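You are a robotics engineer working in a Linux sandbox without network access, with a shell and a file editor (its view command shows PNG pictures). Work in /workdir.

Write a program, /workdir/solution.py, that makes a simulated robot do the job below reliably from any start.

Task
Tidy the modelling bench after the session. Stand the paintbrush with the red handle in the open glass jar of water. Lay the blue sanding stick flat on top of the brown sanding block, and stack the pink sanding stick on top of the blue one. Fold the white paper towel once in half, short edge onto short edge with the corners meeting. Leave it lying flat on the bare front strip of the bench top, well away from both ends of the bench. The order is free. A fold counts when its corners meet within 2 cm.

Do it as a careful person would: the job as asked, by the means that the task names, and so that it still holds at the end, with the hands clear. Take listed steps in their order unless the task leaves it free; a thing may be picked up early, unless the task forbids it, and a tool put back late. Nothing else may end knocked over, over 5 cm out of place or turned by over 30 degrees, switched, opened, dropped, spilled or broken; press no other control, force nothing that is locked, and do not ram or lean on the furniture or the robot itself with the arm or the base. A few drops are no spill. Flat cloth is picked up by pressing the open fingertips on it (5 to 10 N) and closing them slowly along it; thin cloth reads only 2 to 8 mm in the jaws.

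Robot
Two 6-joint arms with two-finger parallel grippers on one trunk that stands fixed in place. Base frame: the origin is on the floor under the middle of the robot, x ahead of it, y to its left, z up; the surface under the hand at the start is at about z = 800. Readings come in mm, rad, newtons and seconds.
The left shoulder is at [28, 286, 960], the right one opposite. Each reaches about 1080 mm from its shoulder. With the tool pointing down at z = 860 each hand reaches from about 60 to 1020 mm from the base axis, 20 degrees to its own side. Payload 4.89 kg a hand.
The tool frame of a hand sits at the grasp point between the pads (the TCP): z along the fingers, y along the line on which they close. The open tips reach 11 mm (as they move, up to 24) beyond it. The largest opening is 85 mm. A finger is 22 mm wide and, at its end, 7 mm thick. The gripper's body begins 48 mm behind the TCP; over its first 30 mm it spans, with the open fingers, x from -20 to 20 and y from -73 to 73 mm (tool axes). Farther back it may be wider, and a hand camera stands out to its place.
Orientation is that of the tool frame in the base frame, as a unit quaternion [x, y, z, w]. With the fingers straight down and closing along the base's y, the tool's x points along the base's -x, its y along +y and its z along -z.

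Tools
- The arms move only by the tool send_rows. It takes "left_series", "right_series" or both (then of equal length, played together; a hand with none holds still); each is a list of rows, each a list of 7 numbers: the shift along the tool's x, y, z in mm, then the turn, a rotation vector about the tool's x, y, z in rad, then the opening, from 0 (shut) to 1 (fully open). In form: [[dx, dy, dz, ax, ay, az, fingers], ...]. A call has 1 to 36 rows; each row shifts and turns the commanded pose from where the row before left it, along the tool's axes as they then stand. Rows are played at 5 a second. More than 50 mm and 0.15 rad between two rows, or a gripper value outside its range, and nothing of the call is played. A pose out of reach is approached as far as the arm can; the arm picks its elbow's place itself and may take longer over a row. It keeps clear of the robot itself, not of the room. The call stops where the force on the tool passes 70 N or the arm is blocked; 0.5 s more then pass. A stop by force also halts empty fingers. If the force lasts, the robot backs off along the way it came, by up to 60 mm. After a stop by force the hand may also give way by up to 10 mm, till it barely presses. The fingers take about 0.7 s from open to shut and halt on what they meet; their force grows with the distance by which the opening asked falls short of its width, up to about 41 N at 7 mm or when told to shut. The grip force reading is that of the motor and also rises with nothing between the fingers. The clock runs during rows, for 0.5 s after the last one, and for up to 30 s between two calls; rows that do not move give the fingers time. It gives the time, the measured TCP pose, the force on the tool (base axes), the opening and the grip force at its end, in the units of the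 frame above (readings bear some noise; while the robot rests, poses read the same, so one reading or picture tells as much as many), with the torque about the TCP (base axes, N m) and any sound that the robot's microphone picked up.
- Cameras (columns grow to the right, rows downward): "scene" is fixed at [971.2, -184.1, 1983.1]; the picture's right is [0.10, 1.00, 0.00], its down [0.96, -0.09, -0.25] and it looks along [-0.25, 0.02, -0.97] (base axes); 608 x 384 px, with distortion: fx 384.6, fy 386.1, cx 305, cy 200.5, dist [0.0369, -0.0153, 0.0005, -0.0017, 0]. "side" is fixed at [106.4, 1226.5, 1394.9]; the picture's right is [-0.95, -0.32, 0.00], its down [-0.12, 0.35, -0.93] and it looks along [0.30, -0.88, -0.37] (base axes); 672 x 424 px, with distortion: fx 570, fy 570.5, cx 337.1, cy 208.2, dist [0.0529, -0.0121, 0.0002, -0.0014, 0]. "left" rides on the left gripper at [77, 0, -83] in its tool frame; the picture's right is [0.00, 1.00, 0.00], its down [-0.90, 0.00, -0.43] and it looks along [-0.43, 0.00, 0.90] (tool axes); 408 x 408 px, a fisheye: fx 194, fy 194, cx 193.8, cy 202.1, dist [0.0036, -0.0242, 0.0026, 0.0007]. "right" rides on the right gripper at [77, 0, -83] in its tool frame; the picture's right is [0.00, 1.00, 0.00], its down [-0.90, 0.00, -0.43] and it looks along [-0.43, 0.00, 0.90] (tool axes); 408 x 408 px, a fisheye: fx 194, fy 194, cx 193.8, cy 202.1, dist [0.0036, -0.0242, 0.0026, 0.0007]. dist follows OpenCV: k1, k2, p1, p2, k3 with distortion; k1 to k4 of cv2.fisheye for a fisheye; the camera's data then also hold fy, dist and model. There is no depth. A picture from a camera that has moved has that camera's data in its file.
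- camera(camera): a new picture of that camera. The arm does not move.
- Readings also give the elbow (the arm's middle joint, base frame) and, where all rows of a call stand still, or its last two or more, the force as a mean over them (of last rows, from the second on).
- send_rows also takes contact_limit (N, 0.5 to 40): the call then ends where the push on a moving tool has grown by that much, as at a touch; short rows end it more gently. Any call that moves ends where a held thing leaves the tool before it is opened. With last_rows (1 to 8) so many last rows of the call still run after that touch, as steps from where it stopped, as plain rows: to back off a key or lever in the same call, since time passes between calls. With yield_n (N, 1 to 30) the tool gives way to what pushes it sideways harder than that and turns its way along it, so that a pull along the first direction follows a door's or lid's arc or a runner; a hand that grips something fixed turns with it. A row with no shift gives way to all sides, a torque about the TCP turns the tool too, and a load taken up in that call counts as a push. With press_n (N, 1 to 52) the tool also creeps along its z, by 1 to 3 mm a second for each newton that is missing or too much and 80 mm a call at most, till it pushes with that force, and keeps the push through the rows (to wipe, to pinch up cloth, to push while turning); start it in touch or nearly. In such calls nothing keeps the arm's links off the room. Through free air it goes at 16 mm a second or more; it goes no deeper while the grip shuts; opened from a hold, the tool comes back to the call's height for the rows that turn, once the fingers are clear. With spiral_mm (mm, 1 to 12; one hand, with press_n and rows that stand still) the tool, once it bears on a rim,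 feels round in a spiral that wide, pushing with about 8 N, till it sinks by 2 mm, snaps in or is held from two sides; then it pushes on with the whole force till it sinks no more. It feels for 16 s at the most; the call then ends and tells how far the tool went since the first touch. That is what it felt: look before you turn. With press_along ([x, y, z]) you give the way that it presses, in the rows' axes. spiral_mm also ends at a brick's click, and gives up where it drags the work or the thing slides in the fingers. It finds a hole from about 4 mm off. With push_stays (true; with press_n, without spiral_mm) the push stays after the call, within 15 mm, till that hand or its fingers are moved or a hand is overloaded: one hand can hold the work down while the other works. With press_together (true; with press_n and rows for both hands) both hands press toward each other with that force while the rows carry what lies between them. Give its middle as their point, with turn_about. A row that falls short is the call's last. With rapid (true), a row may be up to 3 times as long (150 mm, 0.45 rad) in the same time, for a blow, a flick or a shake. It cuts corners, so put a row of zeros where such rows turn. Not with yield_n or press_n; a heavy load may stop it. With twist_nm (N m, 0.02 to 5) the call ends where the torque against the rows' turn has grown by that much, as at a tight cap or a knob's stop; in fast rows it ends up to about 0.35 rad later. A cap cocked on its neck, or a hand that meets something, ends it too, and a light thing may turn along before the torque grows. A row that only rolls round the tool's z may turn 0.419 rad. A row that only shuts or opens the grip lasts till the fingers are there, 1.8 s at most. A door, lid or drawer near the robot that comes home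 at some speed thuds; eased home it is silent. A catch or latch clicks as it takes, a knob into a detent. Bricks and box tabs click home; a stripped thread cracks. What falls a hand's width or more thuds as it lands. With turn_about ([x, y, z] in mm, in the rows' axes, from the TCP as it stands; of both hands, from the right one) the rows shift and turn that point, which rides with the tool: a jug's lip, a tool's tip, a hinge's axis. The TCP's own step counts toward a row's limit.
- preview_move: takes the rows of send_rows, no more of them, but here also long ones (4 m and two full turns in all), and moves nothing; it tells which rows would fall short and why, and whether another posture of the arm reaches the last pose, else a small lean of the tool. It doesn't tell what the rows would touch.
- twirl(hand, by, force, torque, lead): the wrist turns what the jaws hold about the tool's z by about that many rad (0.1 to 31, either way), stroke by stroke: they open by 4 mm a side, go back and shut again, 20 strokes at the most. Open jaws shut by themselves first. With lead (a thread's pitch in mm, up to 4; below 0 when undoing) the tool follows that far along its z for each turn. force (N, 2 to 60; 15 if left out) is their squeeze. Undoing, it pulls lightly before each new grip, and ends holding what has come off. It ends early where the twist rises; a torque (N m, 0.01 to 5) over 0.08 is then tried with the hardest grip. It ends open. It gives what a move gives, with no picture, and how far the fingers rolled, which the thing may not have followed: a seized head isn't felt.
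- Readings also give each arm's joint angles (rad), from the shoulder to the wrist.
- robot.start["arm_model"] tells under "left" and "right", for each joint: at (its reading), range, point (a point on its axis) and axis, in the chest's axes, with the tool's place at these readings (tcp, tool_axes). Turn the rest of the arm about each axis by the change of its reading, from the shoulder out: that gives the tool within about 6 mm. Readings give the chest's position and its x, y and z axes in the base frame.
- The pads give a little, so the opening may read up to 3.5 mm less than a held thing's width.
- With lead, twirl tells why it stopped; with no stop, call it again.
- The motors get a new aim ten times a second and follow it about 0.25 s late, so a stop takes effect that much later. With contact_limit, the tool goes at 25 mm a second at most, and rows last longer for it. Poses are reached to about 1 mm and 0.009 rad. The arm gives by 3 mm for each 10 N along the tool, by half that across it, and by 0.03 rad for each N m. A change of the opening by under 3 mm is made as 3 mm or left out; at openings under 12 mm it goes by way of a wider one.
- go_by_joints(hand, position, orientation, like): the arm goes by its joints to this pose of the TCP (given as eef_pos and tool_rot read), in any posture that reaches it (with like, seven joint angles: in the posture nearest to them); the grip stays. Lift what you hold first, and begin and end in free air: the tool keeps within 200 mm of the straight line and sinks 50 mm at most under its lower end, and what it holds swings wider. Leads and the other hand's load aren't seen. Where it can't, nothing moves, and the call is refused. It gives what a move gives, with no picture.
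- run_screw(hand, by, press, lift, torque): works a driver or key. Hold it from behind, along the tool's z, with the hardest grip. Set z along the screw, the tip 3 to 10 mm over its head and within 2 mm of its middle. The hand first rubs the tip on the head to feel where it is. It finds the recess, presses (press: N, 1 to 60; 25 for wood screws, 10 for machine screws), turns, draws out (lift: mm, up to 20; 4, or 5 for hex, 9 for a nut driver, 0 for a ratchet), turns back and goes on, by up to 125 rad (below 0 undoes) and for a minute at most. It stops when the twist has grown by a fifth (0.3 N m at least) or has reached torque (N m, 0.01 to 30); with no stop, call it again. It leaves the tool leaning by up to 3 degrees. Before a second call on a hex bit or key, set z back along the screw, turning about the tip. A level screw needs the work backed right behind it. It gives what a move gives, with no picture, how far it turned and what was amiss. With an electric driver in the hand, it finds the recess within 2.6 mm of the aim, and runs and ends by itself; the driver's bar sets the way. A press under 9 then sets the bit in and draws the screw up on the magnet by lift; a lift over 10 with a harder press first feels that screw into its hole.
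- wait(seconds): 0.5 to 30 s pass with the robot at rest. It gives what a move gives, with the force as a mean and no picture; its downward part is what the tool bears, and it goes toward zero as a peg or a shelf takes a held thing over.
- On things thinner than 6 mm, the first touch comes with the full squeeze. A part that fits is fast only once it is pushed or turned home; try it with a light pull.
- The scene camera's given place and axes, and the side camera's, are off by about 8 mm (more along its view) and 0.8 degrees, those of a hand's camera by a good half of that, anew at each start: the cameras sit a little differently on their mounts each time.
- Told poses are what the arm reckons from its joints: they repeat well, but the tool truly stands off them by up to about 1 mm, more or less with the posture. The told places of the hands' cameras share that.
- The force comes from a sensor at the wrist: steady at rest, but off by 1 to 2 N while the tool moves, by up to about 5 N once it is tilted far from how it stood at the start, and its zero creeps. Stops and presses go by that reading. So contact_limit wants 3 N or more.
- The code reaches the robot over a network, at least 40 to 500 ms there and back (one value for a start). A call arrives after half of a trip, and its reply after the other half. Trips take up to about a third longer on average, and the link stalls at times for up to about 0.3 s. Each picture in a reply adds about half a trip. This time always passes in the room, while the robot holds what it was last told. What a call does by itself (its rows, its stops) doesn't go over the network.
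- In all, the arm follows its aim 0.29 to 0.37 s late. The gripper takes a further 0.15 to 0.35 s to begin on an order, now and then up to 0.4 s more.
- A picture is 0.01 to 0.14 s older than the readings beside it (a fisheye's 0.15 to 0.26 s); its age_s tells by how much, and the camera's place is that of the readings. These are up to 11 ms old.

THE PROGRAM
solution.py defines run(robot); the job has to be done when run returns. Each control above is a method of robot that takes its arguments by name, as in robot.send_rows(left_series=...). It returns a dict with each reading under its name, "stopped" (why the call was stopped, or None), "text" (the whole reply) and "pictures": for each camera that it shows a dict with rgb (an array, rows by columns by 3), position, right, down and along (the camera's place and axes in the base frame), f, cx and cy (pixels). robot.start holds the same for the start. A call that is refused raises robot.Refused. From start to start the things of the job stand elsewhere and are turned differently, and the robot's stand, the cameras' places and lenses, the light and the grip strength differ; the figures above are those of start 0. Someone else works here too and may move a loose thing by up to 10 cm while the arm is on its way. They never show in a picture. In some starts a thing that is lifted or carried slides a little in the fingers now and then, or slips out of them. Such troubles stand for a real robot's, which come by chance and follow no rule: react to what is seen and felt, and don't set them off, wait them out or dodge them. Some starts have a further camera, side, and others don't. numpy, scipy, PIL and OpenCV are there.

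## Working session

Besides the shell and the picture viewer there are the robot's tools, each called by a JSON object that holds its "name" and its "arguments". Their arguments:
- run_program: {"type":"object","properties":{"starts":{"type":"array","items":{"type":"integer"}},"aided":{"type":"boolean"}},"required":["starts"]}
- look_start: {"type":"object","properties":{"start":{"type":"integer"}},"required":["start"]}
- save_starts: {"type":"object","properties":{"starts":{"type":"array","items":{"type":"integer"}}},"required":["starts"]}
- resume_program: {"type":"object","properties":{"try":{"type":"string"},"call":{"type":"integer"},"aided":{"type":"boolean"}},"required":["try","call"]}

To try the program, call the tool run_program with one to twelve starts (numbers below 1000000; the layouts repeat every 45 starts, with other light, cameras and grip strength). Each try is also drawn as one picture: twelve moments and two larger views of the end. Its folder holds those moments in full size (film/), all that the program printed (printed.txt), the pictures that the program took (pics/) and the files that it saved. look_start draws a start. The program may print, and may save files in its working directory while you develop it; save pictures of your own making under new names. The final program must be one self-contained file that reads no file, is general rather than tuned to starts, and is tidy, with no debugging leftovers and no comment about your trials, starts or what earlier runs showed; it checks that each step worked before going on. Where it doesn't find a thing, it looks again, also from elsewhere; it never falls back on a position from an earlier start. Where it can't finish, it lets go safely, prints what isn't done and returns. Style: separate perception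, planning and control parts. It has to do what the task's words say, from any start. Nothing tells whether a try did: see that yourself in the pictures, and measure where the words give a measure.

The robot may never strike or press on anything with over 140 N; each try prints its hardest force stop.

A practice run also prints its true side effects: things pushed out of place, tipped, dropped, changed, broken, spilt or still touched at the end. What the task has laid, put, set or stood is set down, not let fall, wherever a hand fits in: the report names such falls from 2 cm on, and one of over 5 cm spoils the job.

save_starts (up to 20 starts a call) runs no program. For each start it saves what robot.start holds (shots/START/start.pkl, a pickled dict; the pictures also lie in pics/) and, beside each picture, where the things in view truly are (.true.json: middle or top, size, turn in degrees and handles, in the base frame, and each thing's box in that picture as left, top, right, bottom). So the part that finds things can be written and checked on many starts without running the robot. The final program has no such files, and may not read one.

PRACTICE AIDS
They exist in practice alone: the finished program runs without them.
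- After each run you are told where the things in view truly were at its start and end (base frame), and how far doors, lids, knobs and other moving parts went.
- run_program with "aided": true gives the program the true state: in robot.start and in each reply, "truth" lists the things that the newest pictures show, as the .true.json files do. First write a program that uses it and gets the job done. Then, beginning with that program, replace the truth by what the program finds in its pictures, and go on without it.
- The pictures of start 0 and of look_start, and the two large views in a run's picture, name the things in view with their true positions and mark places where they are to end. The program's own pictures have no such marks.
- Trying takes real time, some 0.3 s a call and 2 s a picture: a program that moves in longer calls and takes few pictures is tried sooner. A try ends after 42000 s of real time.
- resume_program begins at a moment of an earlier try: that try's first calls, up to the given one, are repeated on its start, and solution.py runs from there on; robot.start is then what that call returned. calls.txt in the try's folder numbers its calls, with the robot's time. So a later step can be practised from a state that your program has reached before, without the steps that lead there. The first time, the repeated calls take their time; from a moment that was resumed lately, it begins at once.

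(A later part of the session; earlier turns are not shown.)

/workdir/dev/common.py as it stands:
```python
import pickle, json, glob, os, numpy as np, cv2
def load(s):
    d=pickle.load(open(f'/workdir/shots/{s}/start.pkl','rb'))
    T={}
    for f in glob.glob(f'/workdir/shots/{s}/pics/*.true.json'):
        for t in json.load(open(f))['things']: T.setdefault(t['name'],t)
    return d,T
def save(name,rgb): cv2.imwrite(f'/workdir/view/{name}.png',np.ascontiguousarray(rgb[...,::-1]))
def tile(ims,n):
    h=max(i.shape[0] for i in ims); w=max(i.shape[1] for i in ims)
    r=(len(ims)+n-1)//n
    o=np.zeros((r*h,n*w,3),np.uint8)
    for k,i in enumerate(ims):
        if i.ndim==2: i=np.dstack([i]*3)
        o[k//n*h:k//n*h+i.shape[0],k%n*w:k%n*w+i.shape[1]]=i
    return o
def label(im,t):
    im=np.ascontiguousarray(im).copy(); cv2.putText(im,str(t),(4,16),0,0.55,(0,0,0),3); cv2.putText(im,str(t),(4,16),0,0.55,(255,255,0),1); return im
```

View /workdir/view/top.png

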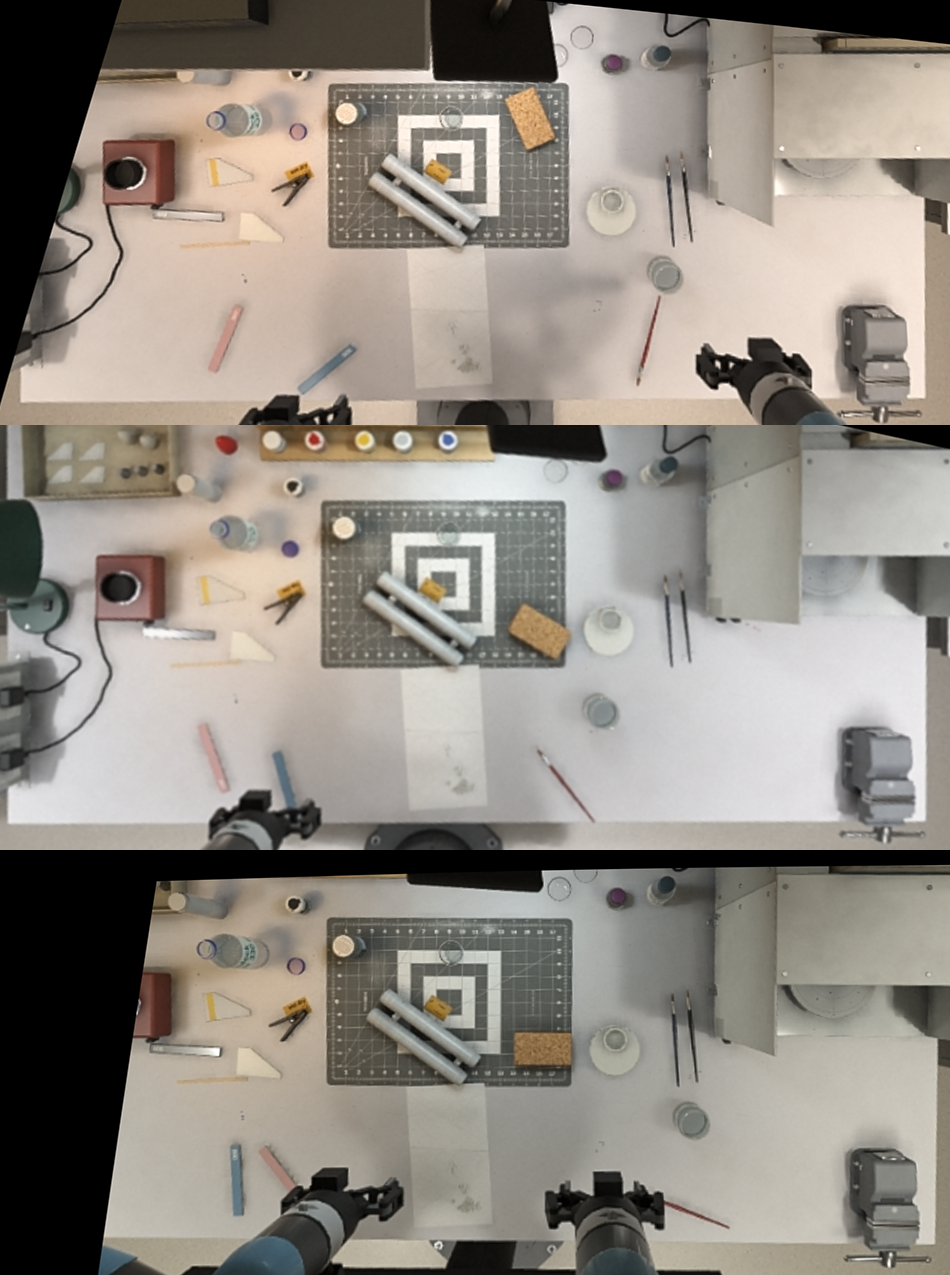

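View /workdir/view/big.png

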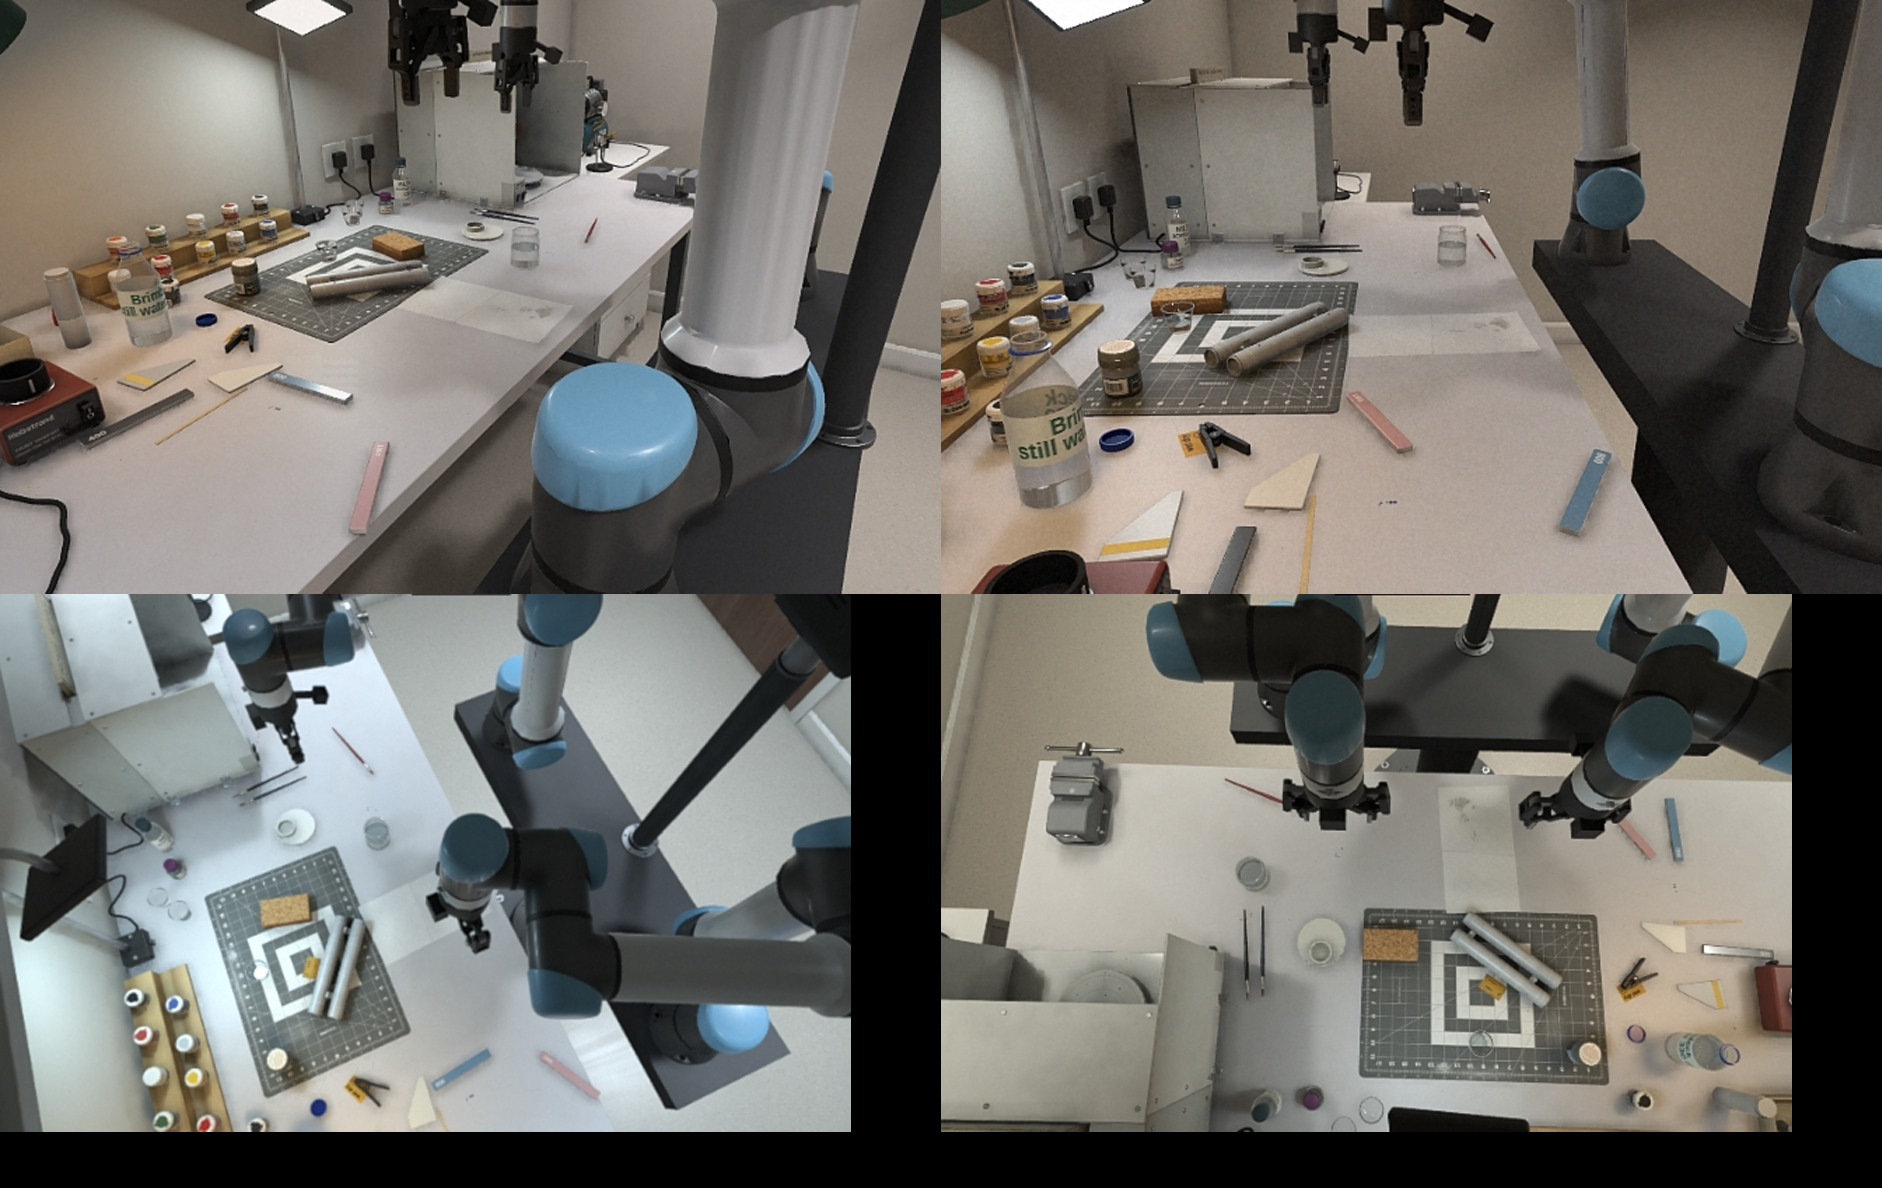

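```bash
cd /workdir
cat > dev/x_core.py <<'EOF'
import time, json, pickle
import numpy as np, cv2
from scipy.spatial.transform import Rotation as Rot
DOWN=np.diag([-1.,1.,-1.])
def orient(yaw,tilt=(0,0)):
    return Rot.from_rotvec([tilt[0],tilt[1],0]).as_matrix()@Rot.from_rotvec([0,0,yaw]).as_matrix()@DOWN
class Bot:
    def __init__(s,robot):
        s.r=robot; s.last=robot.start; s.open={h:min(1,robot.start[h+'_grip_width']/85) for h in('left','right')}
    def pose(s,h): return np.array(s.last[h+'_eef_pos']),Rot.from_quat(s.last[h+'_tool_rot']).as_matrix()
    def show(s,tag):
        r=s.last
        print(tag,'t=%.1f'%r['time_s'],'stop=',r['stopped'],*[f"| {h[0]} {r[h+'_eef_pos']} F{r[h+'_wrist_force']} w{r[h+'_grip_width']} g{r[h+'_grasp_force']}" for h in('left','right')])
    def rows(s,h,poses,opens):
        p,R=s.pose(h); out=[]
        for (q,Q),o in zip(poses,opens):
            out.append([*(R.T@(q-p)),*Rot.from_matrix(R.T@Q).as_rotvec(),float(o)]); p,R=q,Q
        return [[float(x) for x in r] for r in out]
    def play(s,tracks,tag='',**kw):
        n=len(next(iter(tracks.values()))[0])
        for i in range(0,n,36):
            a={h+'_series':s.rows(h,P[i:i+36],O[i:i+36]) for h,(P,O) in tracks.items()}
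            s.last=s.r.send_rows(**a,**kw)
            for h,(P,O) in tracks.items(): s.open[h]=O[min(i+35,n-1)]
            s.show(tag)
            if s.last['stopped']: break
    def go(s,goals,tag='',step=40,turn=.12,n=1,**kw):
        # goals: hand -> (p,R,opening mm)
        for h,(q,Q,o) in goals.items():
            p,R=s.pose(h)
            q=p if q is None else np.array(q,float); Q=R if Q is None else Q
            n=max(n,int(np.ceil(np.linalg.norm(q-p)/step)),int(np.ceil(Rot.from_matrix(R.T@Q).magnitude()/turn)))
        tr={}
        for h,(q,Q,o) in goals.items():
            p,R=s.pose(h); q=p if q is None else np.array(q,float); Q=R if Q is None else Q
            rv=Rot.from_matrix(R.T@Q).as_rotvec(); o0=s.open[h]; o1=o0 if o is None else o/85
            ts=np.arange(1,n+1)/n
            tr[h]=([(p+(q-p)*t,R@Rot.from_rotvec(rv*t).as_matrix()) for t in ts],[o0+(o1-o0)*t for t in ts])
        s.play(tr,tag,**kw)
    def cam(s,*names):
        for c in names: r=s.r.camera(camera=c)
        return r
def truth(r,name):
    for t in r.get('truth',[]):
        if t['name']==name: return t
EOF
cat > dev/e1.py <<'EOF'
def run(robot):
    b=Bot(robot)
    print(list(robot.start.keys()), type(robot.start['truth']))
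    c=np.array(truth(robot.start,'paper towel')['own_corners'])
    u=(c[1]-c[0]); u[2]=0; u/=np.linalg.norm(u); v=np.array([-u[1],u[0],0]); a=np.arctan2(u[1],u[0])
    RL=orient(a-np.pi/2); RR=orient(a+np.pi/2)
    RL=Rot.from_rotvec(-u*.15).as_matrix()@RL; RR=Rot.from_rotvec(u*.15).as_matrix()@RR
    pl=c[2]-u*28-v*16; pr=c[1]-u*28+v*16
    up=lambda p,z:np.array([p[0],p[1],z])
    b.go({'left':(up(pl,950)+v*30,RL,40),'right':(up(pr,950)-v*30,RR,40)},'above')
    print(b.last['text']); print(list(b.last.keys()), list(b.last['pictures']))
    b.cam('left','right','side')
    pl=up(pl,800)-RL[:,2]*22; pr=up(pr,800)-RR[:,2]*22
    b.go({'left':(pl+[0,0,15],RL,40),'right':(pr+[0,0,15],RR,40)},'low')
    b.go({'left':(pl-[0,0,10],RL,40)},'touch',step=3,contact_limit=4)
    print(b.last['text'])
    b.go({'right':(pr-[0,0,10],RR,40)},'touch',step=3,contact_limit=4)
    b.cam('left','right')
    b.go({'left':(None,None,40),'right':(None,None,40)},'press',n=4,press_n=7)
    b.go({'left':(None,None,0),'right':(None,None,0)},'pinch',n=14,press_n=7)
    print(b.last['text'])
    b.cam('left','right','side')
    pl=b.pose('left')[0]; pr=b.pose('right')[0]
    b.go({'left':(pl+[0,0,40]-u*10,RL,0),'right':(pr+[0,0,40]-u*10,RR,0)},'lift',step=10)
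    print(truth(b.cam('left','right','side'),'paper towel'))
    b.go({'left':(pl+[0,0,95]-u*110,RL,0),'right':(pr+[0,0,95]-u*110,RR,0)},'mid',step=15)
    print(truth(b.cam('left','right','side'),'paper towel'))
    b.go({'left':(pl+[0,0,50]-u*200,RL,0),'right':(pr+[0,0,50]-u*200,RR,0)},'mid',step=15)
    print(truth(b.cam('left','right','side'),'paper towel'))
    b.go({'left':(pl+[0,0,8]-u*225,RL,0),'right':(pr+[0,0,8]-u*225,RR,0)},'down',step=10)
    print(truth(b.cam('left','right','side'),'paper towel'))
    b.go({'left':(None,None,40),'right':(None,None,40)},'open',n=5)
    b.go({'left':(pl+[0,0,120]-u*225,RL,40),'right':(pr+[0,0,120]-u*225,RR,40)},'up',step=15)
    print(truth(b.cam('left','right','side'),'paper towel'))
EOF
cat dev/x_core.py dev/e1.py > solution.py
```

```text
(no output)
```

{"name": "run_program", "arguments": {"starts": [0], "aided": true}}

```text
start 0: the program ran to its end; ended at 45 s after 35 calls; force stops 0; side effects: none; picture: runs/004_start0/film.png
truly, at the start (base frame, mm): wide brush middle [520.0, -399.0, 804.0], turned 165.0 degrees; rinse jar middle [661.0, -426.0, 837.0], turned -100.0 degrees; medium sanding stick middle [467.0, 245.0, 804.0], turned 130.0 degrees; coarse sanding block middle [967.0, -163.0, 817.0], turned -157.0 degrees; fine sanding stick middle [528.0, 447.0, 804.0], turned 157.0 degrees; paper towel middle [570.0, 0.0, 801.0], its own corners [[436.0, -86.0, 803.0], [714.0, -69.0, 804.0], [705.0, 86.0, 800.0], [426.0, 69.0, 803.0]], 100% lying open; bench front top [545.0, -50.0, 800.0], turned -90.0 degrees; booth fan switch middle [804.0, -536.0, 831.0], turned to -13.0 degrees (shut -13.0, open 13.0); booth light switch middle [804.0, -564.0, 831.0], turned to -13.0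 degrees (shut -13.0, open 13.0); round brush middle [801.0, -444.0, 804.0], turned 4.0 degrees; fine brush middle [810.0, -477.0, 804.0], turned 7.0 degrees; display base middle [780.0, -325.0, 810.0], turned -90.0 degrees; twin booster model middle [803.0, 47.0, 818.0], turned -126.0 degrees; unpainted model wing middle [750.0, 375.0, 802.0], turned -95.0 degrees; black clamp handle middle [825.0, 305.0, 807.0], turned to -0.0 degrees (shut 0.0, open 40.0); spring clamp middle [837.0, 317.0, 807.0], turned -52.0 degrees
truly, at the end (base frame, mm): wide brush middle [520.0, -399.0, 804.0], turned 165.0 degrees; rinse jar middle [661.0, -426.0, 837.0], turned -100.0 degrees; medium sanding stick middle [467.0, 245.0, 804.0], turned 130.0 degrees; coarse sanding block middle [967.0, -163.0, 817.0], turned -157.0 degrees; fine sanding stick middle [528.0, 447.0, 804.0], turned 157.0 degrees; paper towel middle [496.0, 15.0, 805.0], its own corners [[447.0, -72.0, 803.0], [539.0, -23.0, 806.0], [458.0, 68.0, 816.0], [412.0, 79.0, 803.0]], 48% lying open; bench front top [545.0, -50.0, 800.0], turned -90.0 degrees; twin booster model middle [803.0, 46.0, 818.0], turned -126.0 degrees; curled sandpaper middle [860.0, 23.0, 804.0], its own corners [[860.0, 52.0, 802.0], [834.0, 12.0, 802.0], [861.0, -5.0, 802.0], [887.0, 35.0, 802.0]], 100% lying open; display base middle [780.0, -325.0, 810.0], turned -90.0 degrees; cutting mat middle [872.0, 1.0, 801.0], turned -90.0 degrees
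truly, parts that move: booth fan switch turns from -13 (shut) to 13 (open) degrees: -13 at the start, -13 to -13 on the way, -13 at the end; booth light switch turns from -13 (shut) to 13 (open) degrees: -13 at the start, -13 to -13 on the way, -13 at the end; black clamp handle turns from 0 (shut) to 40 (open) degrees: -0 at the start, -0 to -0 on the way, -0 at the end
 about the tool's z of: [1.745, -4.189]
right joints allow a turn about the tool's z of: [4.363, -1.571]
chest position: [-0.3, -0.0, 960.1]
chest axes: [[1.0, 0.0, 0.0003], [0.0, 1.0, 0.0], [-0.0003, 0.0, 1.0]]
lift t=31.9 stop= None | l [667.5, 69.8, 862.6] F[0.3, 0.0, -0.3] w1.6 g40.7 | r [675.5, -58.6, 862.5] F[0.7, -0.3, 0.1] w0.0 g32.7
{'name': 'paper towel', 'centre': [580.0, 11.0, 808.0], 'corners': [[699.0, -51.0, 800.0], [672.0, 83.0, 836.0], [447.0, 91.0, 803.0], [445.0, -64.0, 803.0]], 'top_z': 849.0, 'own_corners': [[445.0, -64.0, 803.0], [699.0, -51.0, 800.0], [672.0, 83.0, 836.0], [447.0, 91.0, 803.0]], 'lies_open': 0.89}
mid t=34.6 stop= None | l [568.9, 64.9, 922.5] F[0.7, 0.1, -0.3] w1.6 g39.8 | r [575.9, -64.9, 920.4] F[0.6, 0.5, 0.2] w0.0 g32.8
{'name': 'paper towel', 'centre': [551.0, 18.0, 827.0], 'corners': [[633.0, -43.0, 834.0], [565.0, 96.0, 818.0], [436.0, 87.0, 803.0], [449.0, -67.0, 803.0]], 'top_z': 908.0, 'own_corners': [[449.0, -67.0, 803.0], [628.0, 11.0, 818.0], [576.0, 78.0, 895.0], [436.0, 87.0, 803.0]], 'lies_open': 0.62}
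mid t=37.0 stop= None | l [479.2, 58.6, 875.5] F[0.8, 0.4, 0.2] w1.6 g40.9 | r [485.3, -69.9, 875.5] F[0.5, 0.1, 0.1] w0.0 g33.0
{'name': 'paper towel', 'centre': [513.0, 14.0, 814.0], 'corners': [[586.0, -51.0, 807.0], [547.0, 99.0, 813.0], [429.0, 84.0, 803.0], [450.0, -69.0, 803.0]], 'top_z': 861.0, 'own_corners': [[450.0, -69.0, 803.0], [565.0, -18.0, 814.0], [486.0, 71.0, 848.0], [429.0, 84.0, 803.0]], 'lies_open': 0.49}
down t=39.1 stop= None | l [453.4, 57.5, 834.7] F[0.5, 0.2, 0.1] w1.6 g40.8 | r [461.2, -70.8, 834.4] F[0.4, 0.0, 1.0] w0.0 g33.0
{'name': 'paper towel', 'centre': [496.0, 15.0, 805.0], 'corners': [[574.0, -43.0, 815.0], [525.0, 105.0, 802.0], [412.0, 79.0, 803.0], [446.0, -72.0, 803.0]], 'top_z': 824.0, 'own_corners': [[446.0, -72.0, 803.0], [539.0, -23.0, 807.0], [460.0, 70.0, 808.0], [412.0, 79.0, 803.0]], 'lies_open': 0.48}
open t=42.5 stop= None | l [452.6, 57.4, 834.8] F[0.3, 0.2, 0.4] w40.3 g0.0 | r [461.3, -70.8, 834.5] F[0.4, -0.2, 1.0] w40.0 g0.1
up t=44.8 stop= None | l [454.0, 57.7, 946.1] F[0.4, -0.3, -0.3] w40.3 g0.1 | r [460.9, -71.5, 946.0] F[0.2, 0.0, 0.1] w40.0 g0.0
{'name': 'paper towel', 'centre': [496.0, 15.0, 805.0], 'corners': [[576.0, -42.0, 811.0], [526.0, 105.0, 802.0], [412.0, 79.0, 803.0], [447.0, -72.0, 803.0]], 'top_z': 824.0, 'own_corners': [[447.0, -72.0, 803.0], [539.0, -23.0, 806.0], [458.0, 68.0, 816.0], [412.0, 79.0, 803.0]], 'lies_open': 0.48}
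```

```bash
cd /workdir; ls runs/004_start0 runs/004_start0/pics runs/004_start0/film | tr '\n' ' '; cut -c1-220 runs/004_start0/printed.txt | head -60; cut -c1-200 runs/004_start0/calls.txt | head -20
```

```text
runs/004_start0: calls.txt film film.png pics printed.txt solution.py  runs/004_start0/film: 00_0s.png 01_5s.png 02_5s.png 03_11s.png 04_11s.png 05_30s.png 06_30s.png 07_37s.png 08_37s.png 09_43s.png 10_43s.png 11_45s.png  runs/004_start0/pics: 000_left.json 000_left.png 000_right.json 000_right.png 000_scene.json 000_scene.png 000_side.json 000_side.png 002_left.json 002_left.png 003_right.json 003_right.png 004_side.json 004_side.png 009_left.json 009_left.png 010_right.json 010_right.png 015_left.json 015_left.png 016_right.json 016_right.png 017_side.json 017_side.png 019_left.json 019_left.png 020_right.json 020_right.png 021_side.json 021_side.png 023_left.json 023_left.png 024_right.json 024_right.png 025_side.json 025_side.png 028_left.json 028_left.png 029_right.json 029_right.png 030_side.json 030_side.png 032_left.json 032_left.png 033_right.json 033_right.png 034_side.json 034_side.png 038_left.json 038_left.png 039_right.json 039_right.png 040_side.json 040_side.png ['stopped', 'text', 'time_s', 'left_eef_pos', 'left_tool_rot', 'left_wrist_force', 'left_moment', 'left_grip_width', 'left_grasp_force', 'left_joint angles', 'left_elbow', 'right_eef_pos', 'right_tool_rot', 'right_wrist_
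above t=3.5 stop= None | l [676.4, 98.8, 950.1] F[0.4, 0.1, 0.2] w40.8 g0.1 | r [687.2, -83.9, 949.6] F[-0.5, -0.2, -0.4] w40.0 g0.2
time_s: 3.5
left_eef_pos: [676.4, 98.8, 950.1]
left_tool_rot: [0.683, 0.727, -0.051, 0.053]
left_wrist_force: [0.4, 0.1, 0.2]
left_moment: [-0.02, 0.04, 0.02]
left_grip_width: 40.8
left_grasp_force: 0.1
left_joint angles: [0.236, 0.496, 0.0, 1.464, 2.002, 1.428, -1.271]
left_elbow: [255.1, 365.8, 1334.0]
right_eef_pos: [687.2, -83.9, 949.6]
right_tool_rot: [0.727, -0.683, -0.053, -0.051]
right_wrist_force: [-0.5, -0.2, -0.4]
right_moment: [0.05, -0.07, -0.01]
right_grip_width: 40.0
right_grasp_force: 0.2
right_joint angles: [0.251, 0.538, 0.0, 1.396, 1.963, 1.426, -1.379]
right_elbow: [269.2, -359.0, 1324.9]
left joints allow a turn about the tool's z of: [1.745, -4.189]
right joints allow a turn about the tool's z of: [4.363, -1.571]
chest position: [-0.1, 0.1, 960.1]
chest axes: [[1.0, 0.0001, 0.0001], [-0.0001, 1.0, -0.0001], [-0.0001, 0.0001, 1.0]]
['stopped', 'text', 'time_s', 'left_eef_pos', 'left_tool_rot', 'left_wrist_force', 'left_moment', 'left_grip_width', 'left_grasp_force', 'left_joint angles', 'left_elbow', 'right_eef_pos', 'right_tool_rot', 'right_wrist_
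low t=5.2 stop= None | l [678.4, 70.6, 837.3] F[0.3, -0.2, 0.1] w40.8 g0.0 | r [684.8, -58.5, 837.0] F[0.4, 0.0, 0.8] w40.0 g0.0
touch t=7.1 stop= stopped in row 7 (left hand): the force on the tool changed by as much as was asked; the commanded pose now lies on the row's line, as far along as the tool got | l [677.9, 71.0, 824.9] F[0.1, 0.0, 1.4]
time_s: 7.1
left_eef_pos: [677.9, 71.0, 824.9]
left_tool_rot: [0.685, 0.724, -0.051, 0.055]
left_wrist_force: [0.1, 0.0, 1.4]
left_moment: [0.03, 0.03, 0.02]
left_grip_width: 40.8
left_grasp_force: 0.2
left_joint angles: [0.274, 0.668, 0.0, 1.543, 2.262, 1.429, -1.237]
left_elbow: [312.2, 342.0, 1293.9]
right_eef_pos: [684.9, -58.5, 836.9]
right_tool_rot: [0.726, -0.683, -0.054, -0.052]
right_wrist_force: [0.5, 0.0, 0.8]
right_moment: [-0.01, 0.07, 0.03]
right_grip_width: 40.0
right_grasp_force: 0.0
right_joint angles: [0.288, 0.681, 0.0, 1.48, 2.196, 1.424, -1.34]
right_elbow: [314.0, -337.0, 1290.1]
left joints allow a turn about the tool's z of: [1.745, -4.189]
chest position: [-0.0, -0.0, 960.1]
chest axes: [[1.0, 0.0, 0.0], [0.0, 1.0, 0.0], [0.0, 0.0, 1.0]]
stopped in row 7 (left hand): the force on the tool changed by as much as was asked; the commanded pose now lies on the row's line, as far along as the tool got
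touch t=8.9 stop= stopped in row 6 (right hand): the force on the tool changed by as much as was asked; the commanded pose now lies on the row's line, as far along as the tool got | l [677.9, 70.9, 825.0] F[0.2, -0.1, 0.
press t=10.6 stop= None | l [678.3, 70.5, 824.6] F[-0.6, 0.6, 8.3] w40.8 g1.5 | r [685.0, -58.2, 825.4] F[-0.4, -0.9, 6.6] w40.0 g0.4
pinch t=29.9 stop= None | l [678.1, 70.9, 826.5] F[-0.9, -0.3, 6.2] w1.6 g41.4 | r [685.4, -57.6, 825.8] F[1.2, 0.1, 8.2] w0.0 g32.8
time_s: 29.9
left_eef_pos: [678.1, 70.9, 826.5]
left_tool_rot: [0.685, 0.724, -0.052, 0.056]
left_wrist_force: [-0.9, -0.3, 6.2]
left_mean force: [-0.91, 0.21, 7.12]
left_moment: [0.11, 0.09, 0.0]
left_grip_width: 1.6
left_grasp_force: 41.4
left_joint angles: [0.274, 0.667, 0.0, 1.543, 2.262, 1.426, -1.237]
left_elbow: [310.9, 341.9, 1294.0]
1 3.5 s send_rows
2 3.6 s camera
3 3.7 s camera
4 3.8 s camera
5 5.2 s send_rows
6 7.1 s send_rows
7 8.9 s send_rows
8 9.0 s camera
9 9.1 s camera
10 10.6 s send_rows
11 29.9 s send_rows
12 30.0 s camera
13 30.1 s camera
14 30.2 s camera
15 31.9 s send_rows
16 32.0 s camera
17 32.1 s camera
18 32.2 s camera
19 34.6 s send_rows
20 34.6 s camera
```

View /workdir/runs/004_start0/film.png

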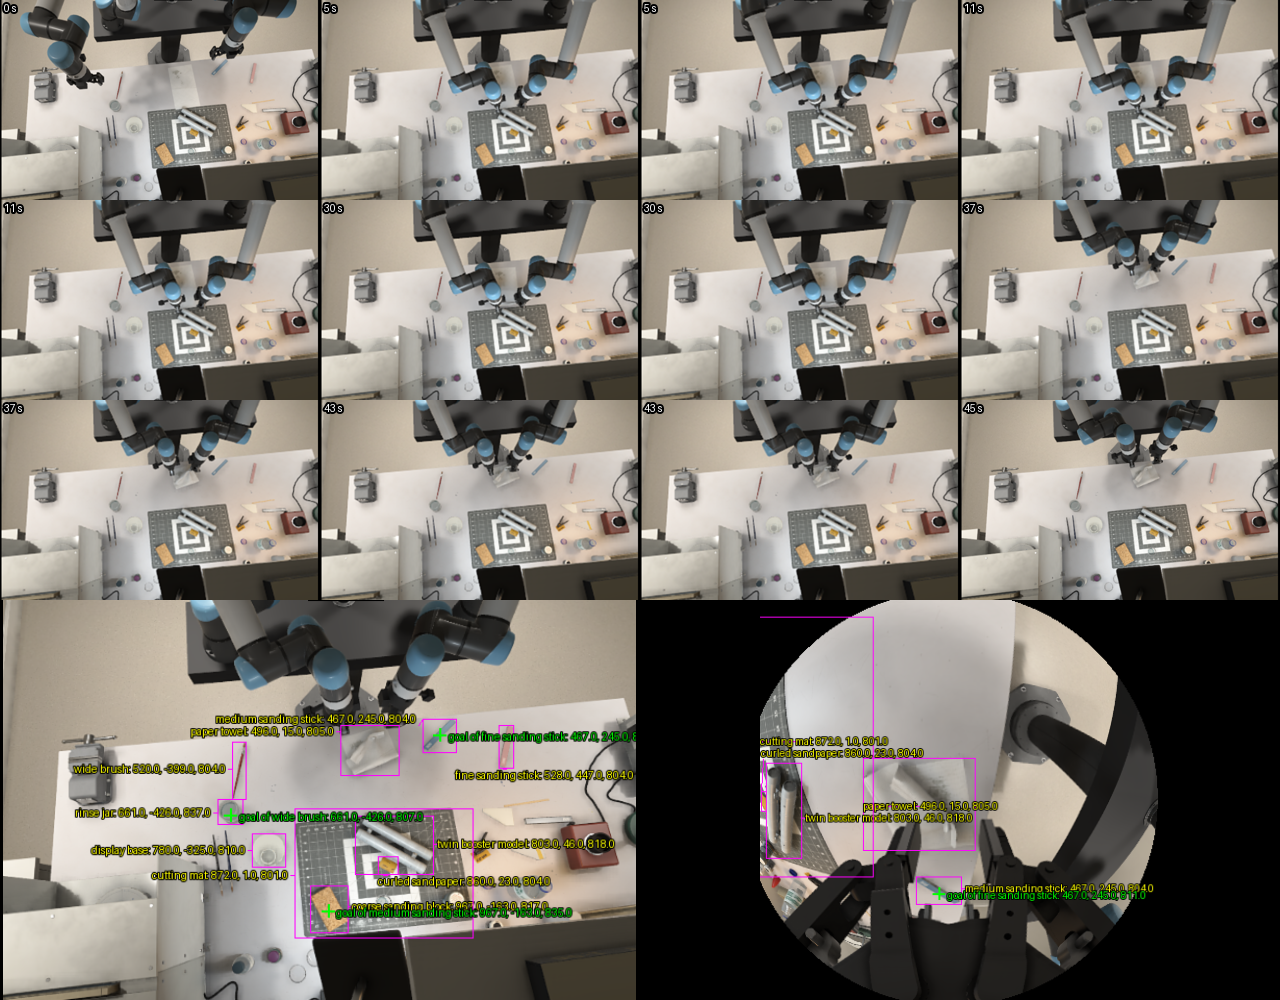

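```bash
cd /workdir/dev && cat > sheet.py <<'EOF'
import sys
from common import *
# usage: sheet.py run cols scale crop(x0,y0,x1,y1 or -) names...
run=sys.argv[1]; n=int(sys.argv[2]); sc=float(sys.argv[3]); crop=sys.argv[4]
run=glob.glob(f'/workdir/runs/{run}*')[0]
ims=[]
for nm in sys.argv[5:]:
    for f in sorted(glob.glob(f'{run}/pics/{nm}*.png') or glob.glob(f'{run}/{nm}*.png')):
        im=cv2.imread(f)[...,::-1]
        if crop!='-':
            c=crop.split('/'); c=c[-1] if 'side' in f or 'scene' in f else c[0]
            x0,y0,x1,y1=map(int,c.split(',')); im=im[y0:y1,x0:x1]
        ims.append(label(cv2.resize(im,None,fx=sc,fy=sc,interpolation=cv2.INTER_CUBIC),os.path.basename(f)[:-4]))
save('sheet',tile(ims,n))
EOF
python3 sheet.py 004 6 1.2 70,90,330,330/220,110,480,350 002 009 015 019 023 028 003 010 016 020 024 029 004 017 021 025 030 040
```

```text
(no output)
```

View /workdir/view/sheet.png

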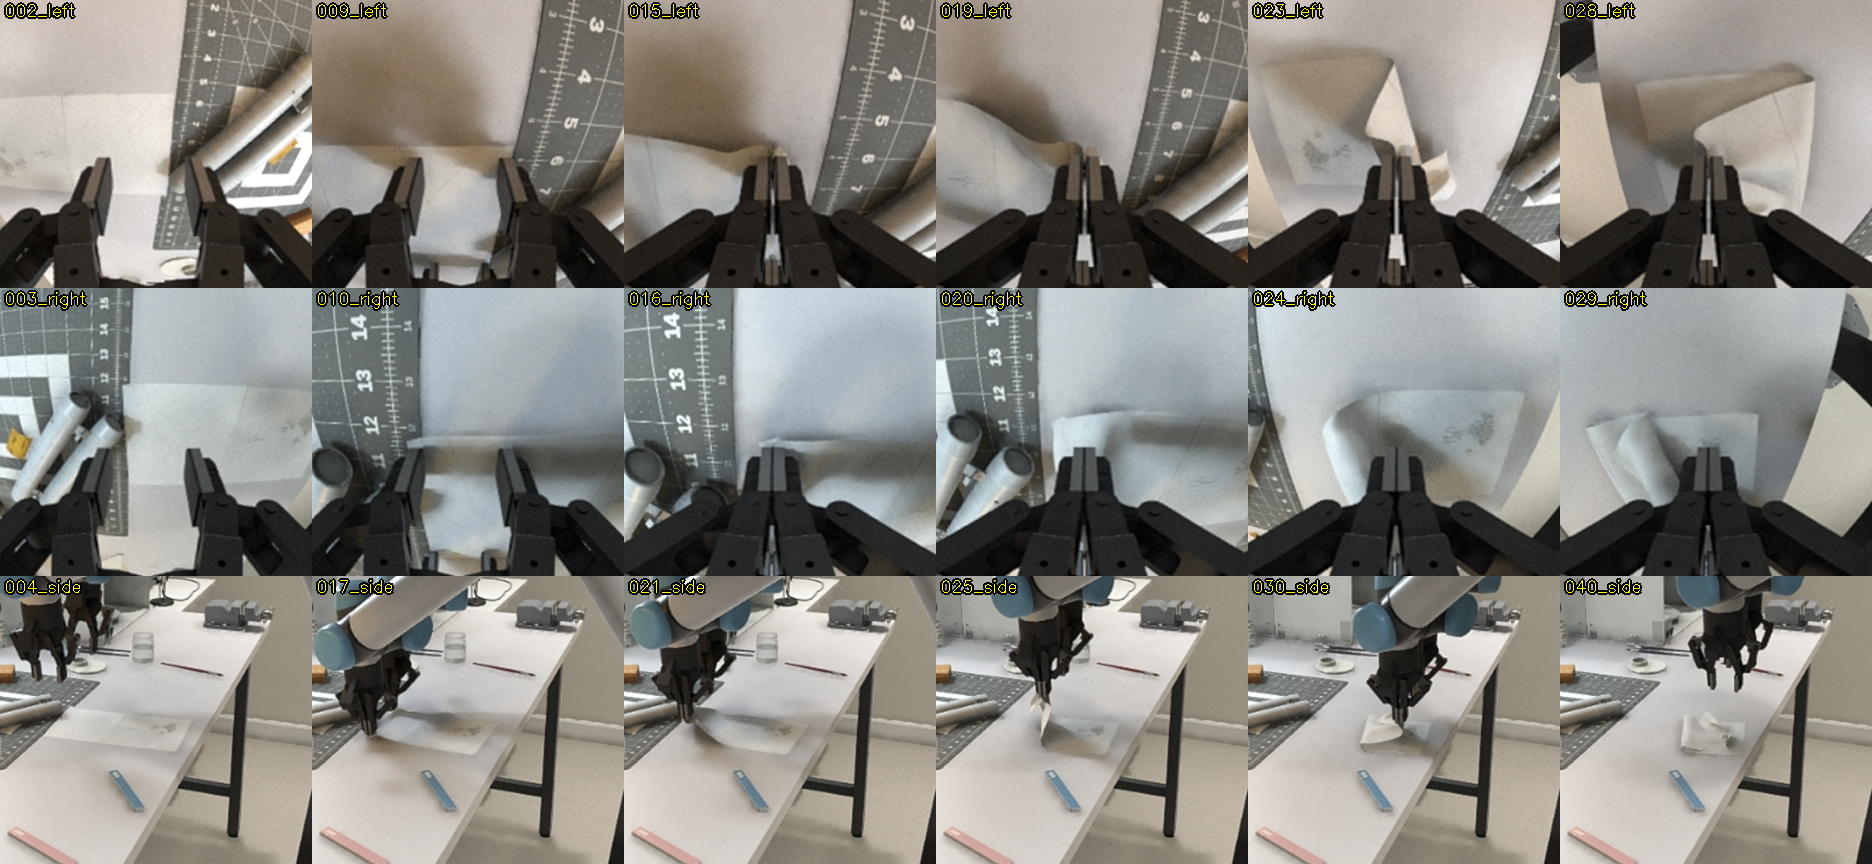

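```bash
cd /workdir && cat > dev/e2.py <<'EOF'
def own(b,tag,cams=('left','right','side')):
    r=None
    for c in cams:
        if c=='side' and 'side' not in b.r.start['pictures']: continue
        x=b.r.camera(camera=c); r=truth(x,'paper towel') or r
    if r is None: print(tag,'no truth'); return
    c=np.array(r['own_corners'])
    print('  >>',tag,(c-b.o).astype(int).tolist(),'top',r['top_z'],'open',r['lies_open'],'gaps',np.linalg.norm(c[0]-c[1]).round(),np.linalg.norm(c[3]-c[2]).round())
    return c
def reach(w): return 24-(57.15-np.sqrt(57.15**2-(w/2-5)**2))
def run(robot):
    t0=time.time()
    b=Bot(robot)
    key=round(robot.start['left_eef_pos'][0],1)
    V=VARS.get(key,VARS['d']); print('variant',V)
    W=V['W']; ins=V['ins']; tl=V['tilt']; side=V['side']
    b.o=np.array(truth(robot.start,'bench front')['top'])
    c=np.array(truth(robot.start,'paper towel')['own_corners'])
    u=(c[1]-c[0]); u[2]=0; u/=np.linalg.norm(u); v=np.array([-u[1],u[0],0]); a=np.arctan2(u[1],u[0]); Z=np.array([0,0,1.])
    R={'left':Rot.from_rotvec(-u*tl).as_matrix()@orient(a-np.pi/2),'right':Rot.from_rotvec(u*tl).as_matrix()@orient(a+np.pi/2)}
    flat=lambda p:np.array([p[0],p[1],800.])
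    P={'left':flat(c[2])-u*(ins+W/2)-v*side,'right':flat(c[1])-u*(ins+W/2)+v*side}
    H=('left','right')
    def both(f,tag,w=None,pitch=0,rc=24,**kw):
        g={}
        for h in H:
            Q=Rot.from_rotvec(-v*pitch).as_matrix()@R[h]
            g[h]=(f(h)-Q[:,2]*rc,Q,w)
        b.go(g,tag,**kw)
    both(lambda h:P[h]+Z*100,'above',W)
    both(lambda h:P[h]+Z*10,'low',W,rc=reach(W))
    b.go({h:(None,None,W) for h in H},'press',n=6,press_n=V['F'])
    own(b,'pressed',('left','right'))
    b.go({h:(b.pose(h)[0]-u*W/2*V['shift'],None,0) for h in H},'pinch',n=12,press_n=V['F'])
    own(b,'pinched',('left','right'))
    T={h:flat(b.pose(h)[0]+R[h][:,2]*24) for h in H}
    both(lambda h:T[h]+Z*30-u*5,'lift',0,step=10)
    c=own(b,'lifted')
    E={'left':flat(c[3])-v*side+u*V['end'],'right':flat(c[0])+v*side+u*V['end']}
    tr={}
    for h in H:
        ps=[]
        for t in np.linspace(0,1,25)[2:]:
            s=(1-np.cos(np.pi*t))/2
            Q=Rot.from_rotvec(-v*V['pitch']*s).as_matrix()@R[h]
            ps.append((T[h]+(E[h]-T[h])*s+Z*(V['arc']*np.sin(np.pi*t)+20*s+10*(1-s))-Q[:,2]*24,Q))
        tr[h]=(ps,[0]*len(ps))
    b.play(tr,'arc')
    own(b,'over')
    both(lambda h:E[h]+Z*10,'down',0,pitch=V['pitch'],step=5)
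    b.go({h:(None,None,16) for h in H},'open',n=2)
    own(b,'opened')
    both(lambda h:E[h]+Z*35-u*35,'away',16,pitch=V['pitch'],step=8)
    both(lambda h:E[h]+Z*120+u*40,'up',60)
    own(b,'end')
    print('real',time.time()-t0)
D=dict(W=40,ins=14,tilt=0,side=16,F=7,shift=1,end=8,pitch=0,arc=70)
VARS={'d':D,542.6:{**D,'W':56,'pitch':.7},545.6:{**D,'W':30,'pitch':.7},459.4:{**D,'W':48,'ins':10,'pitch':.7,'shift':0,'F':9}}
EOF
cat dev/x_core.py dev/e2.py > solution.py
```

```text
(no output)
```

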